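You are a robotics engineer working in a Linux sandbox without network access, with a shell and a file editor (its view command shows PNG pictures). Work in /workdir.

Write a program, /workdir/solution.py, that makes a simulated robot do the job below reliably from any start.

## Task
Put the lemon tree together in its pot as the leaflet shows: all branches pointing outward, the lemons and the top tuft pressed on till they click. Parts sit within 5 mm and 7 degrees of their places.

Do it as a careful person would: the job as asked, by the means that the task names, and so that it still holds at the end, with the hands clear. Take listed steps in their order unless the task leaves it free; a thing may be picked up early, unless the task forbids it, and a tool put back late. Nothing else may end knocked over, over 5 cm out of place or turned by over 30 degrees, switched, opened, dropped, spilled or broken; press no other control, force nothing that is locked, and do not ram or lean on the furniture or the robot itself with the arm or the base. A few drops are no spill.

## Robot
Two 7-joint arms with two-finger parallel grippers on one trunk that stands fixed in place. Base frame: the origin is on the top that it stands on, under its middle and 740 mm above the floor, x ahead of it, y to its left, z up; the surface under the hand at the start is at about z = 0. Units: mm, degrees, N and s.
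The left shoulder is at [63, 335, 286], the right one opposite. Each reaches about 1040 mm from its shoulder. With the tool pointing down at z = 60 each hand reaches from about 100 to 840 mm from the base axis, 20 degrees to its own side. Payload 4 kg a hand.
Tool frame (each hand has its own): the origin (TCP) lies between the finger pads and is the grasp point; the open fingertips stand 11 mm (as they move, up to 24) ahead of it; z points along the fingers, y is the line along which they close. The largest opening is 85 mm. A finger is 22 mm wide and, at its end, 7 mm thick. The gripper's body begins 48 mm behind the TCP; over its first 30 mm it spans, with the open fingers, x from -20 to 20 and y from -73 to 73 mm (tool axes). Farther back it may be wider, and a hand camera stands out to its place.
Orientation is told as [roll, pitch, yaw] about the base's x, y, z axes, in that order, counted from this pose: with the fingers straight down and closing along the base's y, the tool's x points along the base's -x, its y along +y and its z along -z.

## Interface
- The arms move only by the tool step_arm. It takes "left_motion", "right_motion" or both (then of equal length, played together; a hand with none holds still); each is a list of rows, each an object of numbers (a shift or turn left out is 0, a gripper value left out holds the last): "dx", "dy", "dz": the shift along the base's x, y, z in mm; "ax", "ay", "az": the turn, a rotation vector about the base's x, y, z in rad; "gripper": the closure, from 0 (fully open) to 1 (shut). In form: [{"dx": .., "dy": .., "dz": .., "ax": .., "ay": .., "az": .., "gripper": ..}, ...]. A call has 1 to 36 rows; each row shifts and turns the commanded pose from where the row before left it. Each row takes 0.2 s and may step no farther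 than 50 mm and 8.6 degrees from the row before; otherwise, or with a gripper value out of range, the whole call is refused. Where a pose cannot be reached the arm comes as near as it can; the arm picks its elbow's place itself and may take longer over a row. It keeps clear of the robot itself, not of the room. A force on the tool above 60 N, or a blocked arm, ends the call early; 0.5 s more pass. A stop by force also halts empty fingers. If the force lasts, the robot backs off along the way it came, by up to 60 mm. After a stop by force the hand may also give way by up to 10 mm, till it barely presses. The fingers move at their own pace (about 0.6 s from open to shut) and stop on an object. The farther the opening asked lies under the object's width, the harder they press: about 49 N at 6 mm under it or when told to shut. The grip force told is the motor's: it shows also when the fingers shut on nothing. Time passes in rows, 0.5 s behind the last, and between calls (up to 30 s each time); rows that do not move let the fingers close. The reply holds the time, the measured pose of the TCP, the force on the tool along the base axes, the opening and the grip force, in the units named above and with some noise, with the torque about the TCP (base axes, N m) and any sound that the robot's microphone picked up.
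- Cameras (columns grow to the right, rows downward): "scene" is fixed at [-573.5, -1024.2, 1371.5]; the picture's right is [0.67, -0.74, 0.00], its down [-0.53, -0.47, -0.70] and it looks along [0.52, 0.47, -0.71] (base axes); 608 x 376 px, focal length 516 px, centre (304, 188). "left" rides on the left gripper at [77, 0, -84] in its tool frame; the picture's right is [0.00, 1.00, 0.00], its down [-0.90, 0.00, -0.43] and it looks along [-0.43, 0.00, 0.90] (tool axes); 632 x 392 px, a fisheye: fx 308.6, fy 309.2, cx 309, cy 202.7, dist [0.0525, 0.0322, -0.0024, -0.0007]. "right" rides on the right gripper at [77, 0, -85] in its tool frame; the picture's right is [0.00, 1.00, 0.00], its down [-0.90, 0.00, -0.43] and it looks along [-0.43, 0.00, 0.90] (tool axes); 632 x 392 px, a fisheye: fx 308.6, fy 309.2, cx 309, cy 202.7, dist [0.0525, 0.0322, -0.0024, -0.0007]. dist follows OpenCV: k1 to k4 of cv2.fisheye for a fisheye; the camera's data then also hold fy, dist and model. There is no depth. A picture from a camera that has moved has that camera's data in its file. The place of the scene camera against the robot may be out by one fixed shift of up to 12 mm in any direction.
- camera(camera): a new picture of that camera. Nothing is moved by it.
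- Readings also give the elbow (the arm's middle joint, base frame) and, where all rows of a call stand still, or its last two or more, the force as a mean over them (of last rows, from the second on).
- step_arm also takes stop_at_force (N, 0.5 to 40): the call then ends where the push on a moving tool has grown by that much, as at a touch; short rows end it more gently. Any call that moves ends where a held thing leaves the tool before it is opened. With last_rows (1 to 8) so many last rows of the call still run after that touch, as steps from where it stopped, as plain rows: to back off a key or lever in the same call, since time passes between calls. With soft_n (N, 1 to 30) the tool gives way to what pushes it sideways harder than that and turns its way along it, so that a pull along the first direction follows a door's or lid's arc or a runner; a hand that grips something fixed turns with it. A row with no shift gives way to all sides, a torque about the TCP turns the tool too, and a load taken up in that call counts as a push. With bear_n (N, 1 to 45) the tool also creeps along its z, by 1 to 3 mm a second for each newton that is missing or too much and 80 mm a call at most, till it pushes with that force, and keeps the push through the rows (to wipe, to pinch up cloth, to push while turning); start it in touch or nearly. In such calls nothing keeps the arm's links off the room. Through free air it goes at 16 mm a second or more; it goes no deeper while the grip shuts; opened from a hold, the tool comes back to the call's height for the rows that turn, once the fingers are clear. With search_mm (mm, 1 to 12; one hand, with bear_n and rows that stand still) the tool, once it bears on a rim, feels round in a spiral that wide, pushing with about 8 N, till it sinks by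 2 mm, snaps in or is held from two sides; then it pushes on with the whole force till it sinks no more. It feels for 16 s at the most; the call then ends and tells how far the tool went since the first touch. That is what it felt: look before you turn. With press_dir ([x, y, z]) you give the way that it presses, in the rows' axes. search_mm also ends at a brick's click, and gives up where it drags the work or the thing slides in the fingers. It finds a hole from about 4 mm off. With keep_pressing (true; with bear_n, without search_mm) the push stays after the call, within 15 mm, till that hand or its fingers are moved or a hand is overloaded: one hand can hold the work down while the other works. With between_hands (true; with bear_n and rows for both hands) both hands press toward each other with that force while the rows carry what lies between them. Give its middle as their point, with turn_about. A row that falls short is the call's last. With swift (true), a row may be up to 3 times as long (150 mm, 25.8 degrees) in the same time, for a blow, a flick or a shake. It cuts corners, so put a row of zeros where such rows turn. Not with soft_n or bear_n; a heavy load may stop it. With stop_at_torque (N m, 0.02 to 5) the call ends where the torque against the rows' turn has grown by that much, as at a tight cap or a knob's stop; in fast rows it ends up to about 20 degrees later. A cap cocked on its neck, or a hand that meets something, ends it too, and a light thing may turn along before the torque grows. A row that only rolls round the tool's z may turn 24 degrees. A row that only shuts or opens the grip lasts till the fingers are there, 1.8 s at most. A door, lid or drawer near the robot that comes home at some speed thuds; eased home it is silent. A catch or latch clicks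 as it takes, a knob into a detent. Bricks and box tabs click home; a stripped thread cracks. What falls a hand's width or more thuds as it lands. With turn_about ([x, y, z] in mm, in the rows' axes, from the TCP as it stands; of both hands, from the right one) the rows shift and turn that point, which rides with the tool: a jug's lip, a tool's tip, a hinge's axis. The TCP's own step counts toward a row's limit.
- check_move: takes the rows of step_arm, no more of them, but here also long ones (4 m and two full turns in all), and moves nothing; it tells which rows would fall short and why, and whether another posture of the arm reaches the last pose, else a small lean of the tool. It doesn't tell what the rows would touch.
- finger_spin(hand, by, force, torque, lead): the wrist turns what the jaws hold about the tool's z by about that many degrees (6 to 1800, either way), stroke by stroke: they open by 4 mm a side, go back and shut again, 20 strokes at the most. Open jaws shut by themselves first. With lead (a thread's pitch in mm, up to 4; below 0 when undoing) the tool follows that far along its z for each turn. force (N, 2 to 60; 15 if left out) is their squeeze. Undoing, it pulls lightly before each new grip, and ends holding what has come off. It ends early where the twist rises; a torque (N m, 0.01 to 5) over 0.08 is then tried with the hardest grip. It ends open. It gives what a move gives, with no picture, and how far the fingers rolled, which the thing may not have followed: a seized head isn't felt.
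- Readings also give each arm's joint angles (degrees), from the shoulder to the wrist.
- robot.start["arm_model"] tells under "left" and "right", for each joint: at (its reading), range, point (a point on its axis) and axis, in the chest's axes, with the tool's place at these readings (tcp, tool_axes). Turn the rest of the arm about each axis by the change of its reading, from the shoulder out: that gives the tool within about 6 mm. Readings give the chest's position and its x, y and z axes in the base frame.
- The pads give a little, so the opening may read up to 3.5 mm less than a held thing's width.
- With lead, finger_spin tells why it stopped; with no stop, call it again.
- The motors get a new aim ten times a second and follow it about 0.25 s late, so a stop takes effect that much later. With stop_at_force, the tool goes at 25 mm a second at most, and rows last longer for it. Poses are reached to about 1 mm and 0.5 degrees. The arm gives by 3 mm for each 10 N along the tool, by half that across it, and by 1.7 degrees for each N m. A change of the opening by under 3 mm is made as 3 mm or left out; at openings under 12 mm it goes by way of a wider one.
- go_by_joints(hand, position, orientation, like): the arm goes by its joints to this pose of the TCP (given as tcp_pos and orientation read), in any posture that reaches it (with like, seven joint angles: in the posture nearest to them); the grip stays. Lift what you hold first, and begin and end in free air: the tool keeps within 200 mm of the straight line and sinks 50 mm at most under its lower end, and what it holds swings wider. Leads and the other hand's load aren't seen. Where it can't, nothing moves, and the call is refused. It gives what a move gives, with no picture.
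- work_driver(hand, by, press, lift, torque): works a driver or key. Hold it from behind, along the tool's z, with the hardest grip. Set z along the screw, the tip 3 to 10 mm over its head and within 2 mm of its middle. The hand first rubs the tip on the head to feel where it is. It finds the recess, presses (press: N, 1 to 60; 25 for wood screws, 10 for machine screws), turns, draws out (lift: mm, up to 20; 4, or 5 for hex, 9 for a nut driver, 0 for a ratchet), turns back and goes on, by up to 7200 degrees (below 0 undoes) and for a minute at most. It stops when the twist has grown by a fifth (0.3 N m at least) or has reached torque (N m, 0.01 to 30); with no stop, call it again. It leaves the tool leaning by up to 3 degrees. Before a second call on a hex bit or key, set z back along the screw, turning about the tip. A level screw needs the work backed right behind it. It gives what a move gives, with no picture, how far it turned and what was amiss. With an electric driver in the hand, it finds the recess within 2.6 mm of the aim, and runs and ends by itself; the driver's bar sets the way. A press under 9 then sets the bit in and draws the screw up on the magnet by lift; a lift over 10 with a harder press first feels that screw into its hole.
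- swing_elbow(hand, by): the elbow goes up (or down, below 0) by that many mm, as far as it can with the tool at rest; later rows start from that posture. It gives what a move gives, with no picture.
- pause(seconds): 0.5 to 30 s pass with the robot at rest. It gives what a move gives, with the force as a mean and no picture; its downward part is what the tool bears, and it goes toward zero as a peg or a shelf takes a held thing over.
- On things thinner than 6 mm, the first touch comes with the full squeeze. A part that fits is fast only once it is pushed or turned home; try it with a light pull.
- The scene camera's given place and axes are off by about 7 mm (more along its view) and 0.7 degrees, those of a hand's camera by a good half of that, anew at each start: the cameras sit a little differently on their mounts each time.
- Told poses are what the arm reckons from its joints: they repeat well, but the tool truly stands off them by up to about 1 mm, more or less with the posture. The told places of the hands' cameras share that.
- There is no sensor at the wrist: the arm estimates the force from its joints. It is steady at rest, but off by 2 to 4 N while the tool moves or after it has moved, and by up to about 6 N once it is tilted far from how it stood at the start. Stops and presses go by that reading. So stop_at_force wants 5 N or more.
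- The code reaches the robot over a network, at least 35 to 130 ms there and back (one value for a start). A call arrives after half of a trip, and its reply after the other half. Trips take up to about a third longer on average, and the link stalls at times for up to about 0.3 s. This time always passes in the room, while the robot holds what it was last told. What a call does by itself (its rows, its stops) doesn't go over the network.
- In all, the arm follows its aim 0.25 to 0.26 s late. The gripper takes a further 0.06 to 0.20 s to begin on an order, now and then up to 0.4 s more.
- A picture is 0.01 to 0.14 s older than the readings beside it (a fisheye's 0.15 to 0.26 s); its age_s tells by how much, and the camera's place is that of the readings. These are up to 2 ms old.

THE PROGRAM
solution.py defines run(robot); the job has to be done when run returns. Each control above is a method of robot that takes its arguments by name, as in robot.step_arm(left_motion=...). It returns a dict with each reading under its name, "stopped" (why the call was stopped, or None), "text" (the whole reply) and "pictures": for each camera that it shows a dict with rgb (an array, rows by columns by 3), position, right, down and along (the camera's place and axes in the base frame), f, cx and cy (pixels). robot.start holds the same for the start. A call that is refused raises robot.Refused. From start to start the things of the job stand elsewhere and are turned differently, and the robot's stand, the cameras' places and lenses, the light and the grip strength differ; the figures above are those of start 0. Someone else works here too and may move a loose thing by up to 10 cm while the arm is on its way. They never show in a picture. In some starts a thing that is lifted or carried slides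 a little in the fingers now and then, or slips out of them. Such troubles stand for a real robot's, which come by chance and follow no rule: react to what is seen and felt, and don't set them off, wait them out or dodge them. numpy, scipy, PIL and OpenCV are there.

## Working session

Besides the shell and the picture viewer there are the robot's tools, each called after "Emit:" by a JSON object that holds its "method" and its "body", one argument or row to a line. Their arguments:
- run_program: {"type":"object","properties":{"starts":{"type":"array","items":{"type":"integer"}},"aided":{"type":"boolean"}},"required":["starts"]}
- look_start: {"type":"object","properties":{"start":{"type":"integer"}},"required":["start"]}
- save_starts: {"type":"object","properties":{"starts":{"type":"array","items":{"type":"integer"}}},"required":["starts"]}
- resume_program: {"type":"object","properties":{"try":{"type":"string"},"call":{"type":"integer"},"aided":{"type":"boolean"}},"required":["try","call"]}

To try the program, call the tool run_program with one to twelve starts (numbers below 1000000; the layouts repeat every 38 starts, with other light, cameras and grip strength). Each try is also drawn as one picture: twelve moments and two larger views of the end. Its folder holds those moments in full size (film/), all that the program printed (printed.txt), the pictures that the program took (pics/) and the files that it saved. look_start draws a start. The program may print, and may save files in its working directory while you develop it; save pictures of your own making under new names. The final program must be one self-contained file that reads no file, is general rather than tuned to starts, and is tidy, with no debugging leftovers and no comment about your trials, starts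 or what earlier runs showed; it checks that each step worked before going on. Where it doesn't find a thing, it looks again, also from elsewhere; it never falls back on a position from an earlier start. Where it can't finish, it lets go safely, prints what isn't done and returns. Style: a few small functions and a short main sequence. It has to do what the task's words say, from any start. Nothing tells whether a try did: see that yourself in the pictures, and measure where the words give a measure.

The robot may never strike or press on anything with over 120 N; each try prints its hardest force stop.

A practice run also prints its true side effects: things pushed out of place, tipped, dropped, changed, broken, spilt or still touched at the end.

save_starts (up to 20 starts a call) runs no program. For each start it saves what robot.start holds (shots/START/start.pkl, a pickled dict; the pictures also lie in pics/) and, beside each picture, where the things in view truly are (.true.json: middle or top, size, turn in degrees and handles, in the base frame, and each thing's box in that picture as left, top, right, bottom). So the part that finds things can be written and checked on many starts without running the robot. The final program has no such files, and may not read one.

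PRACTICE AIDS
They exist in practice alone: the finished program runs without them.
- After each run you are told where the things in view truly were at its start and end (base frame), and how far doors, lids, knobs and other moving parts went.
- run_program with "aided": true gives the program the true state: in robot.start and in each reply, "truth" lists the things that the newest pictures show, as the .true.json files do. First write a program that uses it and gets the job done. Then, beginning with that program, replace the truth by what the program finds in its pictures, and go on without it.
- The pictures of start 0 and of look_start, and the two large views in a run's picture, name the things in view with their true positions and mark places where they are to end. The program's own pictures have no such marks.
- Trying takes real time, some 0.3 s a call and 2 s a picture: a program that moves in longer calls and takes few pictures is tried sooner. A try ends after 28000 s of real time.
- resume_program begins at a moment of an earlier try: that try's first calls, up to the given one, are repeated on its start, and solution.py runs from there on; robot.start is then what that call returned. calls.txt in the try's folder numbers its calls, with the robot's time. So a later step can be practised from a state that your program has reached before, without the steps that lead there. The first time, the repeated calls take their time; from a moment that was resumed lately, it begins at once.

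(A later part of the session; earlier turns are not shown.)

View /workdir/v/a.png

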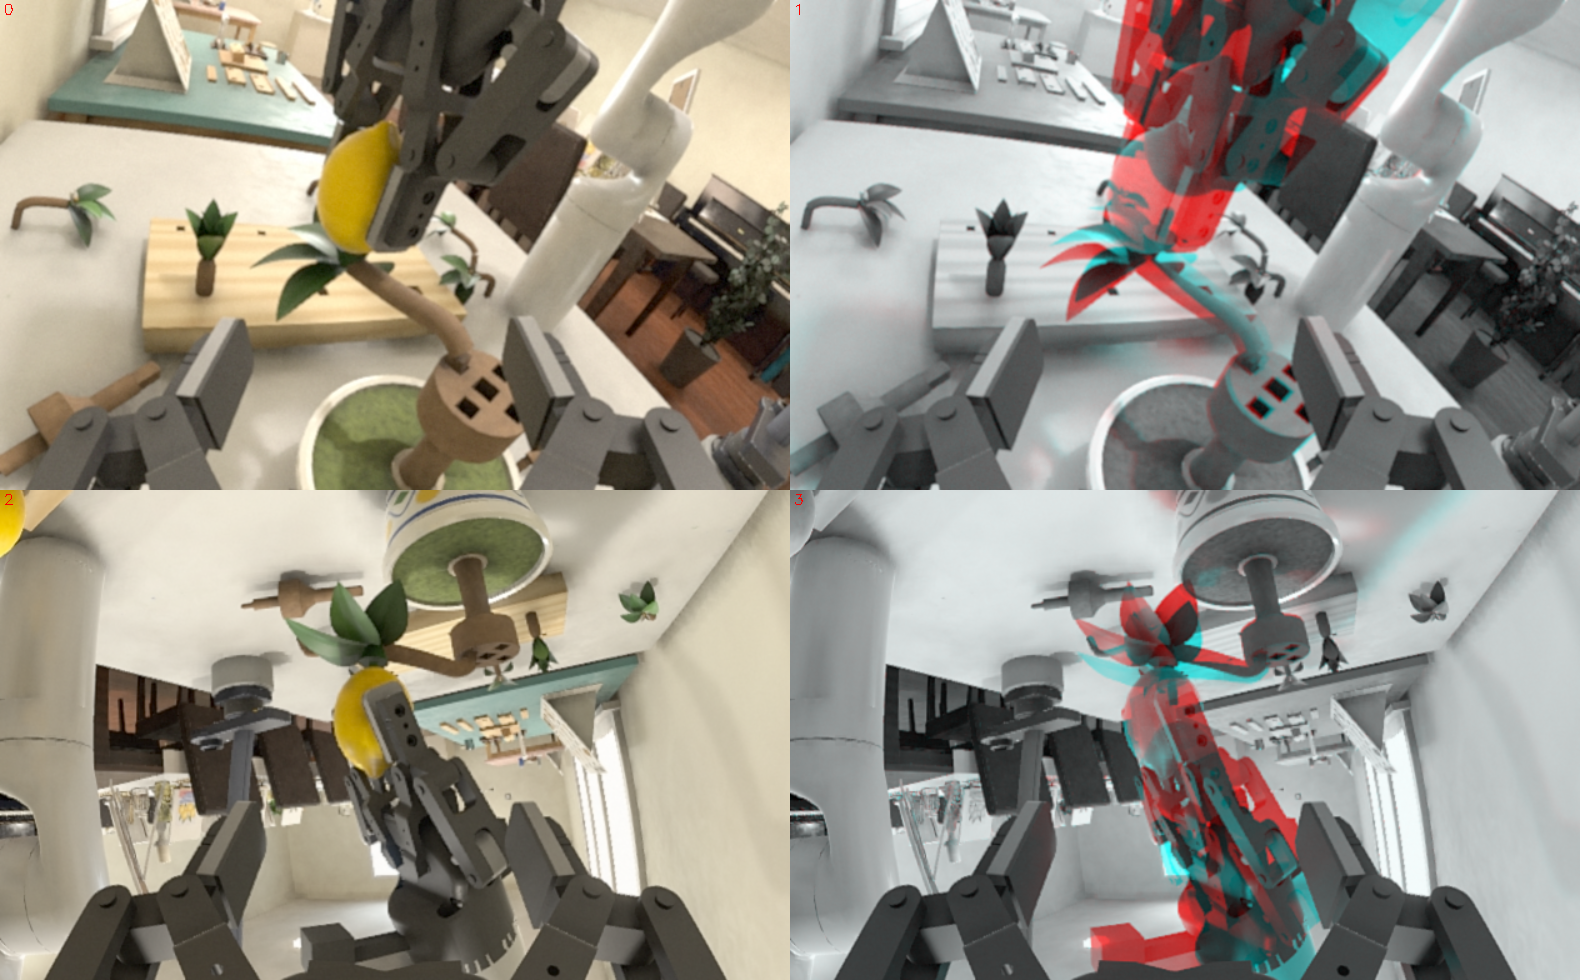

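```bash
cd /workdir && wc -l src/*.py exp/*.py && cat src/s00_geom.py src/s10_kin.py src/s15_shape.py
```

```text
   96 src/s00_geom.py
   74 src/s10_kin.py
  136 src/s15_shape.py
   65 src/s20_view.py
  149 src/s25_fit.py
   87 src/s30_parts.py
  201 src/s35_body.py
  155 src/s40_cell.py
   39 src/s45_colour.py
  204 src/s55_find.py
  131 src/s60_look.py
  134 src/s65_plan.py
   61 src/s70_act.py
   54 exp/common.py
   50 exp/devlog.py
   21 exp/e1.py
   23 exp/e2.py
   19 exp/e3.py
   57 exp/e4.py
 1756 total
import collections
import contextlib
import functools
import itertools

import cv2
import numpy as np
from scipy import ndimage
from scipy.sparse import csgraph
from scipy.spatial import cKDTree
from scipy.spatial.transform import Rotation

HANDS = ("left", "right")
X, Y, Z = np.eye(3)
DOWN = np.diag([-1.0, 1.0, -1.0])


class Setback(Exception):
    """A step did not work; it may be tried again."""


class NoWay(Setback):
    """An arm cannot get to a posture."""


# ---------------------------------------------------------------- poses (4 x 4, mm)

def unit(v):
    v = np.asarray(v, float)
    return v / np.maximum(np.linalg.norm(v, axis=-1, keepdims=True), 1e-9)


def pose(rot=np.eye(3), pos=(0, 0, 0)):
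    rot, pos = np.asarray(rot, float), np.asarray(pos, float)
    out = np.zeros(np.broadcast_shapes(rot.shape[:-2], pos.shape[:-1]) + (4, 4))
    out[..., :3, :3], out[..., :3, 3], out[..., 3, 3] = rot, pos, 1
    return out


def spin(vec):
    """Rotation matrices of rotation vectors."""
    vec = np.asarray(vec, float)
    return Rotation.from_rotvec(vec.reshape(-1, 3)).as_matrix().reshape(vec.shape[:-1] + (3, 3))


def turn(axis, degrees):
    return pose(spin(np.radians(degrees)[..., None] * unit(axis)))


def shift(vec):
    return pose(pos=vec)


def inv(frame):
    back = np.swapaxes(frame[..., :3, :3], -1, -2)
    return pose(back, -(back @ frame[..., :3, 3:])[..., 0])


def apply(frame, points):
    """Points (n, 3) or one point carried by one frame or by a stack of frames."""
    points = np.asarray(points, float)
    if points.ndim == 1:
        return frame[..., :3, :3] @ points + frame[..., :3, 3]
    return points @ np.swapaxes(frame[..., :3, :3], -1, -2) + frame[..., None, :3, 3]


def rotvec(rot):
    return Rotation.from_matrix(rot.reshape(-1, 3, 3)).as_rotvec().reshape(rot.shape[:-2] + (3,))


def gap(a, b):
    """The shift and the rotation vector, both in base axes, that lead from pose a to pose b."""
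    return b[..., :3, 3] - a[..., :3, 3], rotvec(b[..., :3, :3] @ np.swapaxes(a[..., :3, :3], -1, -2))


def apart(a, b):
    """How far two poses differ, in mm and degrees."""
    step, twist = gap(a, b)
    return np.linalg.norm(step, axis=-1), np.degrees(np.linalg.norm(twist, axis=-1))


def between(a, b, shares):
    step, twist = gap(a, b)
    shares = np.asarray(shares, float)[..., None]
    return pose(spin(shares * twist) @ a[:3, :3], a[:3, 3] + shares * step)


def frame_from(z, y, pos=(0, 0, 0)):
    """The frame with this z axis and a y axis as near to y as may be."""
    z = unit(z)
    x = unit(np.cross(y, z))
    return pose(np.stack(np.broadcast_arrays(x, np.cross(z, x), z), -1), pos)


def wrap(angle, period=2 * np.pi):
    return (angle + period / 2) % period - period / 2
from s00_geom import *


# ---------------------------------------------------------------- arm kinematics

def euler_zyz(rot, sign):
    """Angles a, b, c with rot = Rz(a) Ry(b) Rz(c), where b has the given sign."""
    return (np.arctan2(sign * rot[..., 1, 2], sign * rot[..., 0, 2]),
            sign * np.arccos(np.clip(rot[..., 2, 2], -1, 1)),
            np.arctan2(sign * rot[..., 2, 1], -sign * rot[..., 2, 0]))


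class Arm:
    """Forward and inverse kinematics of one arm; joint angles are in rad."""

    def __init__(self, model, chest):
        self.limits = np.radians(model["range"])
        self.points, self.axes, back = [], [], shift(chest)
        for point, axis, at in zip(np.array(model["point"]), unit(model["axis"]), model["at"]):
            self.points.append(apply(back, point))
            self.axes.append(back[:3, :3] @ axis)
            back = back @ shift(point) @ turn(axis, -at) @ shift(-point)
        self.tool = back @ frame_from(model["tool_axes"][2], model["tool_axes"][1], model["tcp"])
        self.points, self.axes = np.array(self.points), np.array(self.axes)
        self.signs = np.sign(self.axes.sum(1))
        self.shoulder = np.r_[self.points[0, :2], self.points[1, 2]]
        self.upper, self.fore, self.hand = np.diff(np.r_[self.points[[1, 3, 5], 2], self.tool[2, 3]])

    def chain(self, q):
        """Joint points, joint axes and the tool's pose."""
        rot, pos, points, axes = np.eye(3), np.zeros(q.shape[:-1] + (3,)), [], []
        for i, (point, axis) in enumerate(zip(self.points, self.axes)):
            cross = np.cross(np.eye(3), axis)
            angle = q[..., i, None, None]
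            points.append(rot @ point + pos)
            rot = rot @ (np.eye(3) + np.sin(angle) * cross + (1 - np.cos(angle)) * (cross @ cross))
            axes.append(rot @ axis)
            pos = points[-1] - rot @ point
        return np.stack(points, -2), np.stack(axes, -2), pose(rot, pos) @ self.tool

    def polish(self, q, target, rounds=3):
        """The postures next to q that reach the targets, and how far they stay off."""
        for _ in range(rounds):
            points, axes, tool = self.chain(q)
            step, twist = gap(tool, target)
            jac = np.concatenate([np.cross(axes, tool[..., None, :3, 3] - points) / 300, axes], -1)
            miss = np.concatenate([step / 300, twist], -1)[..., None]
            q = q + (jac @ np.linalg.solve(np.swapaxes(jac, -1, -2) @ jac + 1e-4 * np.eye(6), miss))[..., 0]
        mm, degrees = apart(self.chain(q)[2], target)
        return q, mm + degrees

    def postures(self, targets, swivels=np.arange(-90, 91, 15)):
        """For n tool poses, (n, m, 7) postures that about reach them; NaN where none does."""
        reach = (targets[:, :3, 3] - self.hand * targets[:, :3, 2] - self.shoulder)[:, None]
        length = np.linalg.norm(reach, axis=-1)
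        with np.errstate(invalid="ignore"):
            bend = np.arccos((length ** 2 - self.upper ** 2 - self.fore ** 2) / (2 * self.upper * self.fore))
        rise = np.nan_to_num(np.arctan2(self.fore * np.sin(bend), self.upper + self.fore * np.cos(bend)))
        along = unit(reach)
        side = unit(np.cross(Z, along))
        angle = np.radians(swivels)[None, :, None]
        hinge = np.cos(angle) * side + np.sin(angle) * np.cross(along, side)
        limb = np.cos(rise)[..., None] * along + np.sin(rise)[..., None] * np.cross(along, hinge)
        upper = frame_from(limb, hinge)[..., :3, :3]
        fore = upper @ spin(np.nan_to_num(bend)[..., None] * Y)
        wrist = np.swapaxes(fore, -1, -2) @ (targets[:, None, :3, :3] @ self.tool[:3, :3].T)
        found = [np.stack(np.broadcast_arrays(*euler_zyz(upper, a), bend, *euler_zyz(wrist, b)), -1)
                 for a in (1, -1) for b in (1, -1)]
        return np.concatenate(found, 1) * self.signs

    def margin(self, q):
        """Degrees left to the nearest joint limit."""
        room = np.minimum(q - self.limits[:, 0], self.limits[:, 1] - q).min(-1)
        return np.nan_to_num(np.degrees(room), nan=-99)
from s10_kin import *


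# ---------------------------------------------------------------- shapes

BARK, LEAF, PEEL, WOOD, MOSS, DARK, PLAIN = range(7)


def ring(radius, sides=24):
    angle = np.arange(sides) * 2 * np.pi / sides
    return radius * np.c_[np.cos(angle), np.sin(angle), np.zeros(sides)]


def square(width, depth=None):
    return np.array([[1, 1, 0], [-1, 1, 0], [-1, -1, 0], [1, -1, 0]]) * [width / 2, (depth or width) / 2, 0]


def spread(a, b, spacing):
    """Evenly spaced points on the segments from a to b, and the segment that each lies on."""
    counts = np.maximum(1, np.ceil(np.linalg.norm(b - a, axis=1) / spacing)).astype(int)
    index = np.repeat(np.arange(len(a)), counts)
    share = (np.arange(len(index)) - np.repeat(np.cumsum(counts) - counts, counts) + 0.5) / counts[index]
    return a[index] + share[:, None] * (b - a)[index], index, share, counts[index]


def thin_out(points, spacing):
    """Indices of one point for each cell of this size."""
    cells = np.floor(points / spacing).astype(np.int64) @ [1 << 40, 1 << 20, 1]
    return np.unique(cells, return_index=True)[1]


def cover(grid, spacing):
    """Points all over a grid of quadrangles."""
    a, b, c, d = (v.reshape(-1, 3) for v in (grid[:-1, :-1], grid[1:, :-1], grid[:-1, 1:], grid[1:, 1:]))
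    left, i, share, _ = spread(a, b, spacing * 0.7)
    points = spread(left, c[i] + share[:, None] * (d - c)[i], spacing * 0.7)[0]
    return points[thin_out(points, spacing)]


def scattered(points, count):
    """So many of the points, as far from each other as may be."""
    chosen, dist = [], np.linalg.norm(points - points.mean(0), axis=1)
    for _ in range(count):
        chosen.append(points[np.argmax(dist)])
        dist = np.minimum(dist, np.linalg.norm(points - chosen[-1], axis=1))
    return np.array(chosen)


class Shape:
    """A rigid form: coloured surface points, and edge samples that show where their two faces part."""

    def __init__(self, grain=1.5):
        self.grain, self.cores, self.halo = grain, {}, []
        self.points, self.colours = np.zeros((0, 3)), np.zeros(0, int)
        self.edges, self.edge_colours = np.zeros((0, 5, 3)), np.zeros(0, int)

    def balls(self):
        centres = self.points[thin_out(self.points, 6)]
        return np.c_[centres, np.full(len(centres), 2.5)]

    def probes(self):
        """Points well inside the form and just outside it, with their colours and weights."""
        main, halo = min(self.cores), np.concatenate(self.halo)
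        halo = halo[cKDTree(self.points).query(halo)[0] > 6]
        groups = [(scattered(np.concatenate(core), 20), colour, 1 / len(self.cores)) for colour, core in self.cores.items()]
        groups.append((scattered(halo, 20), main, -0.5))
        points, colours, weights = zip(*groups)
        return np.concatenate(points), np.repeat(colours, 20), np.repeat(weights, 20) / 20

    def add_edges(self, a, b, out, face1, face2, colour):
        a, b, out, face1, face2 = (v.reshape(-1, 3) for v in np.broadcast_arrays(a, b, out, face1, face2))
        place, i, _, counts = spread(a, b, 1.7 * self.grain)
        rows = np.stack([place, (b - a)[i] / counts[:, None], out[i], face1[i], face2[i]], 1)
        self.edges = np.concatenate([self.edges, rows])
        self.edge_colours = np.r_[self.edge_colours, np.full(len(rows), colour)]

    def add_surface(self, grid, colour):
        points = cover(grid, self.grain)
        self.points, self.colours = np.r_[self.points, points], np.r_[self.colours, np.full(len(points), colour)]

    def skin(self, rings, colour):
        """A closed body through a row of rings, which run anticlockwise about its length."""
        rings = np.array(rings, float)
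        centres = rings.mean(1, keepdims=True)
        if colour in (BARK, PEEL):
            self.cores.setdefault(colour, []).append(cover(0.55 * rings + 0.45 * centres, 3))
            self.halo.append(cover(rings + 9 * unit(rings - centres), 5))
        rings = np.concatenate([rings[:1] * 0.01 + centres[:1] * 0.99, rings, rings[-1:] * 0.01 + centres[-1:] * 0.99])
        ahead = np.roll(rings, -1, 1)
        self.add_surface(np.concatenate([rings, rings[:, :1]], 1), colour)
        if colour != PLAIN:
            faces = unit(np.cross(ahead[1:] - rings[:-1], rings[1:] - ahead[:-1]))
            beside = np.roll(faces, 1, 1)[1:-1]
            self.add_edges(rings[1:-2], rings[2:-1], faces[1:-1] + beside, faces[1:-1], beside, colour)
            self.add_edges(rings[1:-1], ahead[1:-1], faces[:-1] + faces[1:], faces[:-1], faces[1:], colour)
        return self

    def lathe(self, profile, colour, at=(0, 0, 0), sides=24):
        return self.skin([ring(radius, sides) + z * Z + at for z, radius in profile], colour)

    def box(self, low, high, colour):
        low, high = np.array(low, float), np.array(high, float)
        base = square(*(high - low)[:2]) + (low + high) / 2 * [1, 1, 0]
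        return self.skin([base + low[2] * Z, base + high[2] * Z], colour)

    def tenon(self, width, length, chamfer):
        return self.skin([square(width - 2 * chamfer) - length * Z, square(width) - (length - 2 * chamfer) * Z,
                          square(width)], BARK)

    def stem(self, path):
        """A round stem through rows of x, z and radius."""
        centres = np.array([[x, 0, z] for x, z, _ in path], float)
        frames = frame_from(np.gradient(centres, axis=0), Y, centres)
        return self.skin([apply(frame, ring(row[2], 16)) for frame, row in zip(frames, path)], BARK)

    def mark(self, outline, dark_inside=True):
        """The border between a dark and a light patch on a level face."""
        ahead = np.roll(outline, -1, 0)
        out = np.cross(ahead - outline, Z) * (1 if dark_inside else -1)
        self.add_edges(outline, ahead, out, Z, -Z, DARK)
        return self

    def leaf(self, base, tip, width, arch, roll=0.0, cup=0.0):
        """A pointed leaf, arched along its midrib and cupped across it."""
        base, tip = np.array(base, float), np.array(tip, float)
        side, up = (frame_from(tip - base, np.cross(Z, tip - base)) @ turn(Z, roll))[:3, [1, 0]].T * [[1], [-1]]
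        t, across = np.linspace(0, 1, 13)[:, None, None], np.linspace(-1, 1, 5)[None, :, None]
        half = width / 2 * np.sin(np.pi * t ** 0.85) ** 0.8
        grid = base + t * (tip - base) + 4 * t * (1 - t) * arch * up + half * (across * side + cup * abs(across) * up)
        self.add_surface(grid, LEAF)
        self.cores.setdefault(LEAF, []).append(grid[2:10, 2])
        for rim, sign in ((grid[:, 0], -1), (grid[:, -1], 1)):
            self.add_edges(rim[1:-1], rim[2:], sign * side, up, -up, LEAF)
        return self
```

```bash
cd /workdir && cat src/s20_view.py src/s25_fit.py src/s30_parts.py
```

```text
from s10_kin import *


# ---------------------------------------------------------------- pictures

class Shot:
    """A hand camera's picture, with the tools' poses and the robot's body at that time."""

    def __init__(self, picture, hand, tools, body, mounts):
        self.hand, self.tools, self.body, self.mounts = hand, tools, body, mounts
        self.rgb = np.ascontiguousarray(picture["rgb"], np.uint8)
        self.size = np.array(self.rgb.shape[1::-1])
        self.told = frame_from(picture["along"], picture["down"], picture["position"])
        self.focal = np.array([picture["f"], picture.get("fy", picture["f"])])
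        self.centre = np.array([picture["cx"], picture["cy"]])
        self.dist = np.r_[np.asarray(picture["dist"])[::-1], 1]
        self.maps, self.shake = None, np.zeros(6)

    @property
    def camera(self):
        return self.told @ self.mounts[self.hand] @ pose(spin(self.shake[3:]), self.shake[:3])

    def project(self, points, camera=None):
        """Pixels and distances of points in the base frame."""
        camera = self.camera if camera is None else camera
        local = (points - camera[:3, 3]) @ camera[:3, :3]
        radius = np.maximum(np.hypot(local[..., 0], local[..., 1]), 1e-6)
        angle = np.minimum(np.arctan2(radius, local[..., 2]), 1.5)
        scale = angle * np.polyval(self.dist, angle ** 2) / radius
        return local[..., :2] * scale[..., None] * self.focal + self.centre, np.hypot(radius, local[..., 2])

    def inside(self, pixels, border=0):
        return ((pixels >= border) & (pixels <= self.size - 1 - border)).all(-1)

    def rays(self, step):
        """The lines of sight, in base axes, of every so many pixels."""
        flat = (np.stack(np.meshgrid(*(np.arange(0, n, step) for n in self.size)), -1) - self.centre) / self.focal
        angles = np.linspace(0, 1.4, 200)
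        angle = np.interp(np.linalg.norm(flat, axis=-1), angles * np.polyval(self.dist, angles ** 2), angles)[..., None]
        return np.concatenate([unit(flat) * np.sin(angle), np.cos(angle)], -1) @ self.camera[:3, :3].T

    def ground(self, step):
        """Where those lines meet the table's plane."""
        rays, eye = self.rays(step), self.camera[:3, 3]
        return eye + rays * eye[2] / np.maximum(-rays[..., 2:], 1e-3)

    def robot_depth(self):
        """How far away the robot's own body is in each cell of the picture."""
        rays, centres = self.rays(CELL).astype(np.float32), self.body[:, :3] - self.camera[:3, 3]
        depth, dist = np.full(rays.shape[:2], 1e4, np.float32), np.linalg.norm(centres, axis=1)
        ahead = (centres @ self.camera[:3, 2] + self.body[:, 3] > 0.3 * dist) & (dist > self.body[:, 3] + 12)
        for centre, far, radius in zip(centres[ahead], dist[ahead], self.body[ahead, 3]):
            hit = rays @ centre.astype(np.float32) > np.sqrt(far ** 2 - (radius + 1) ** 2)
            depth[hit] = np.minimum(depth[hit], far - radius - 8)
        return depth


CELL = 3
SHADES = 56


def sample(image, pixels):
    """An image's values at an (n, m, 2) array of pixels."""
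    return cv2.remap(image, pixels.astype(np.float32), None, cv2.INTER_LINEAR, borderMode=cv2.BORDER_REPLICATE) / np.float32(1)
from s20_view import *
from s15_shape import *


# ---------------------------------------------------------------- fitting shapes to pictures

def cells_of(shot, pixels):
    cells = np.clip((pixels / CELL + 0.5).astype(int), 0, (shot.size - 1) // CELL)
    return cells[..., 1], cells[..., 0]


def depth_map(shot, things, camera=None):
    """How far away the robot or the nearest of these things is in each cell of the picture."""
    depth = np.full_like(shot.robot_depth, 1e4)
    for thing in things:
        pixels, dist = shot.project(apply(thing.placed(shot.tools), thing.shape.points), camera)
        keep = shot.inside(pixels)
        np.minimum.at(depth, cells_of(shot, pixels[keep]), dist[keep].astype(np.float32))
    return np.minimum(cv2.morphologyEx(depth, cv2.MORPH_OPEN, np.ones((3, 3))), shot.robot_depth)


def visible(shot, pixels, dist, depth, slack):
    return shot.inside(pixels, 5) & (dist < depth[cells_of(shot, pixels)] + slack)


def outline(shot, shape, frame, camera, depth):
    """The shape's edges that this picture should show: places, outward normals, lengths in pixels, colours."""
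    sight = shape.edges[:, 0] - apply(inv(frame), camera[:3, 3])
    facing = np.einsum("nfk,nk->nf", shape.edges[:, 3:], unit(sight))
    keep = (facing[:, 0] * facing[:, 1] < 0) & ((shape.edge_colours != DARK) | (facing[:, 0] < -0.3))
    edges, colours = shape.edges[keep], shape.edge_colours[keep]
    across = np.cross(unit(sight[keep]), edges[:, 1])
    normals = unit(across * np.sign((across * edges[:, 2]).sum(1))[:, None]) @ frame[:3, :3].T
    places = apply(frame, edges[:, 0])
    pixels, dist = shot.project(places, camera)
    seen = visible(shot, pixels, dist, depth, 12)
    if seen.any():
        # An edge in front of the shape's own colour does not show.
        zoom = shot.focal[0] / np.median(dist)
        behind = cKDTree(np.c_[shot.project(apply(frame, shape.points), camera)[0], 99 * shape.colours], balanced_tree=False)
        beside = shot.project(places + normals * (shape.grain + 1.5 / zoom), camera)[0]
        seen &= behind.query(np.c_[beside, 99 * colours], distance_upper_bound=0.7 * shape.grain * zoom)[0] > 99
    return places[seen], normals[seen], (np.linalg.norm(across, axis=1) * shot.focal[0] / dist)[seen], colours[seen]


def find_edges(shot, camera, places, normals, colours, reach):
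    """How many pixels outward from each place its edge really lies, and how clear that edge is."""
    pixels, dist = shot.project(places, camera)
    step = (shot.project(places + normals * dist[:, None] / shot.focal[0], camera)[0] - pixels)[:, None]
    offsets = np.arange(-reach - 3, reach + 4.0)
    profile = np.zeros((len(places), len(offsets)), np.float32)
    for colour in np.unique(colours):
        rows = colours == colour
        profile[rows] = sample(shot.maps[colour], pixels[rows, None] + offsets[:, None] * step[rows]) / SHADES
    drop = ndimage.correlate1d(profile, np.array([1, 2, 1, 0, -1, -2, -1]) / 4, axis=1)[:, 3:-3]
    best = np.argmax(np.minimum(drop, 0.7 + 0.1 * drop) * (1 - 0.5 * (offsets[3:-3] / reach) ** 2), 1)
    found, clear = offsets[3:-3][best], np.clip(2.5 * drop[np.arange(len(best)), best] - 0.5, 0, 1)
    for _ in range(2):
        rgb = sample(shot.rgb, pixels[:, None] + (found[:, None] + np.arange(-2.5, 2.6, 0.5))[..., None] * step)
        outer = rgb[:, -2:].mean(1)
        contrast = rgb[:, :2].mean(1) - outer
        share = np.einsum("nsk,nk->ns", rgb[:, 2:-2] - outer[:, None], contrast) / ((contrast ** 2).sum(1)[:, None] + 1)
        found = found + np.clip(0.5 * share.sum(1) - 1.75, -1, 1)
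    return found, clear * np.clip(np.linalg.norm(contrast, axis=1) / 25, 0, 1)


def nudged(frame, change, pivot=(0, 0, 0)):
    """The frame after a shift and a small turn about the pivot."""
    return shift(change[:3] + pivot) @ pose(spin(change[3:])) @ shift(-np.asarray(pivot)) @ frame


def levers(frame, places, normals, pivot=(0, 0, 0)):
    """How far each place moves along its normal with shifts and turns in this frame's axes."""
    normals = normals @ frame[:3, :3]
    return np.c_[normals, np.cross(apply(inv(frame), places) - pivot, normals)]


def edge_terms(shot, camera, thing, pivot, depth, reach):
    """A thing's edge offsets in one picture, their weights, and their levers for the thing and for the camera."""
    places, normals, lengths, colours = outline(shot, thing.shape, thing.placed(shot.tools), camera, depth)
    if len(places) < 6:
        return None
    offsets, clear = find_edges(shot, camera, places, normals, colours, reach)
    normals = normals * shot.focal[0] / np.linalg.norm(places - camera[:3, 3], axis=1)[:, None]
    home = shot.tools[thing.hand] if thing.hand else np.eye(4)
    return offsets, clear * np.minimum(lengths, 4) / 4, levers(home, places, normals, pivot), -levers(camera, places, normals)


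def robust_step(terms, state, slack, scale):
    """The change of the state that best explains the edge offsets, with little heed to stray ones."""
    step = np.zeros(len(state))
    for _ in range(5):
        normal, pull = np.diag(slack ** -2), -state * slack ** -2
        for columns, offsets, weights, jac in terms:
            weighted = jac.T * weights / (1 + ((offsets - jac @ step[columns]) / scale) ** 2)
            normal[np.ix_(columns, columns)] += weighted @ jac
            pull[columns] += weighted @ offsets
        step = np.linalg.solve(normal, pull)
    return step


def play(mm, degrees):
    """How far a pose may be off, along and about its three axes."""
    return np.r_[np.broadcast_to(mm, 3), np.radians(np.broadcast_to(degrees, 3))] + 1e-6


def fit(shots, free, things, reach=6, shake=None, mount=play(0, 0)):
    """Moves the free things (each with its play) till their outlines lie on the pictures' edges.

    A tuple of things moves as one. Each picture's camera may be off by its shake, which it keeps if that is given;
    with a play for the mount the cameras are calibrated too.
    """
    groups = [group if isinstance(group, tuple) else (group,) for group in free]
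    pivots, starts = [group[0].middle() for group in groups], {thing: thing.frame for group in groups for thing in group}
    slack = np.concatenate([*free.values(), *(shake or [play(0.4, 0.06)] * len(shots)), mount, mount])
    state, block = np.zeros((len(slack) // 6, 6)), np.arange(len(slack)).reshape(-1, 6)
    state[len(free):-2] = [shot.shake for shot in shots]
    behind = [depth_map(shot, [thing for thing in things if thing not in starts]) for shot in shots]
    for span in np.maximum(2, np.round(reach * 0.62 ** np.arange(3 + int(np.log2(reach)))).astype(int)):
        terms = []
        for k, shot in enumerate(shots):
            own, mounted = len(free) + k, HANDS.index(shot.hand) - 2
            camera = shot.told @ shot.mounts[shot.hand] @ nudged(np.eye(4), state[own] + state[mounted])
            depth = np.minimum(behind[k], depth_map(shot, starts, camera))
            for i, thing in ((i, thing) for i, group in enumerate(groups) for thing in group):
                found = edge_terms(shot, camera, thing, pivots[i] + state[i, :3], depth, span)
                if found:
                    terms.append((block[[i, own, mounted]].ravel(), *found[:2], np.hstack([*found[2:], found[3]])))
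        state += robust_step(terms, state.ravel(), slack, 0.25 * span).reshape(-1, 6)
        for group, change, pivot in zip(groups, state, pivots):
            for thing in group:
                thing.frame = nudged(starts[thing], change, pivot)
    for shot, change in zip(shots, state[len(free):] if shake else ()):
        shot.shake = change
    for hand, change in zip(HANDS, state[-2:]):
        shots[0].mounts[hand] = shots[0].mounts[hand] @ nudged(np.eye(4), change)


def agreement(shots, thing, things):
    """The share of a thing's outline in these pictures that has an edge of its colour, and that outline's length."""
    met = total = 0
    for shot in shots:
        depth = depth_map(shot, {thing, *things})
        places, normals, lengths, colours = outline(shot, thing.shape, thing.placed(shot.tools), shot.camera, depth)
        if len(places):
            offsets, clear = find_edges(shot, shot.camera, places, normals, colours, 3)
            near = abs(offsets) < 1.2 + 0.8 * shot.focal[0] / np.linalg.norm(places - shot.camera[:3, 3], axis=1)
            met, total = met + (lengths * near * (clear > 0.2)).sum(), total + lengths.sum()
    return met / max(total, 1), total
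from s25_fit import *


# ---------------------------------------------------------------- the kit, as measured (mm)

def quarter_turns(frame, start=0):
    return turn(Z, start + 90 * np.arange(4)) @ frame


def with_sockets(shape, sockets, width):
    for socket in sockets:
        shape.mark(apply(socket, square(width)))
    return shape


def with_leaves(shape, base, rows):
    """Leaves from one base: rows of tip, width, arch, roll and cup; those off the middle come in pairs."""
    for (x, y, z), width, arch, roll, cup in rows:
        for side in (1, -1) if y else (1,):
            shape.leaf(base, (x, side * y, z), width, arch, side * roll, cup)
    return shape


def peg_shape():
    return Shape().skin([square(6.2), square(7.8) + 1.6 * Z, square(7.8) + 27.3 * Z], BARK)


def pot_shape():
    shape = Shape(2.5).lathe([(0, 56), (62, 64), (63, 67), (78, 67), (78, 61), (72, 61)], PLAIN)
    shape.add_surface(np.array([ring(r, 48) + 74 * Z for r in (17, 60)]), MOSS)
    return with_sockets(shape.mark(ring(15.8) + POT_SOCKET[:3, 3], False), [POT_SOCKET], 14)


def thick_shape():
    shape = Shape().tenon(14, 33.5, 1.5)
    shape.lathe([(0, 11.8), (9, 10.4), (43, 9.5), (49.6, 12.7), (55.8, 23.75), (77, 23.75)], BARK)
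    return with_sockets(with_sockets(shape, [THIN_SOCKET], 10.55), BRANCH_SOCKETS, 8.55)


def thin_shape():
    shape = Shape().tenon(10, 22, 1.4).lathe([(0, 7.75), (28.4, 7.5), (37.7, 12.9), (44.3, 20.8), (65.1, 20.8)], BARK)
    shape.lathe([(65.1, 6.1), (95.1, 6.1)], BARK).lathe([(95.1, 3), (107.7, 3), (109.2, 1.5)], BARK)
    return with_sockets(shape, SPRIG_SOCKETS, 8.6)


def branch_shape():
    shape = peg_shape().stem([(0, 27.7, 5.5), (5, 31.8, 5.6), (12, 34.9, 5.6), (30, 33.7, 5.6), (66, 33.9, 5.6)])
    shape.lathe([(33, 4.2), (43.6, 8.9)], LEAF, (69.3, 0, 0), 16).lathe([(43.6, 2.8), (56.4, 2.8)], LEAF, (69.3, 0, 0), 12)
    return with_leaves(shape, (69.8, 0, 32.4), [((125.2, 0, 26.2), 25.5, 6.9, 0, 0.2),
                                                ((105, 35.9, 20.3), 25.7, 6.6, 8, 0.2),
                                                ((73, 39.8, 10.2), 25.3, 6.5, 13, 0.16)])


def sprig_shape():
    shape = peg_shape().stem([(0, 27.9, 5.05), (6, 35.8, 5.05), (14, 41.1, 5.05), (28, 46.8, 5.05), (45.8, 52.1, 5.05)])
    shape.lathe([(58, 3), (65, 7)], PLAIN, (48, 0, 0), 8)
    return with_leaves(shape, (45.9, 0, 52.3), [((97.3, 0, 53.6), 23.6, 6.4, 0, 0.2),
                                                ((81.3, 28.1, 69.7), 23.6, 6.5, 7.7, 0.13),
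                                                ((79.4, 23.8, 28.4), 23.7, 7.6, 8.5, 0.02)])


def lemon_shape():
    return Shape().lathe([(0, 4.5), (2, 9.8), (6, 14.9), (12, 18.9), (20, 21.3), (28, 22.3), (36, 21.8), (44, 19.1),
                          (50, 15.4), (54, 10.7), (58, 5.6), (61, 3.8), (62, 1)], PEEL)


def tuft_shape():
    shape = Shape().lathe([(0.5, 7.2), (2.5, 7.9), (28, 7.9), (33.8, 5.7)], BARK)
    for angle in (0, 120, 240):
        shape.leaf((0, 0, 32.3), apply(turn(Z, angle), (23.9, 0, 74)), 21, 4.6, 0, 0.16)
        shape.leaf((0, 0, 31.7), apply(turn(Z, angle + 60), (12.2, 0, 83.7)), 21.6, 4.9, 0, 0.24)
    return shape


POT_SOCKET = shift([0, 0, 74.5])
THIN_SOCKET = shift([0, 0, 77])
BRANCH_SOCKETS = quarter_turns(shift([15.9, 0, 77]))
SPRIG_SOCKETS = quarter_turns(shift([13.6, 0, 65.1]), 45)
LEMON_SEAT = shift([69.3, 0, 43.6])
TUFT_SEAT = shift([0, 0, 95.1])

SHAPES = {"pot": pot_shape(), "thick trunk": thick_shape(), "thin trunk": thin_shape(), "branch": branch_shape(),
          "sprig": sprig_shape(), "lemon": lemon_shape(), "tuft": tuft_shape(),
          "rack": Shape(3).box((-160, -75, 0), (160, 75, 30), WOOD),
          "leaflet": Shape(6).skin([[(578, y, 0), (728, y, 262), (783, y, 0)] for y in (-213, 213)], PLAIN),
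          "unseen": Shape(12).skin([[(-80, y, 0), (-80, y, 140), (658, y, 140), (728, y, 262), (783, y, 0)]
                                    for y in (-900, 900)], PLAIN)}
```

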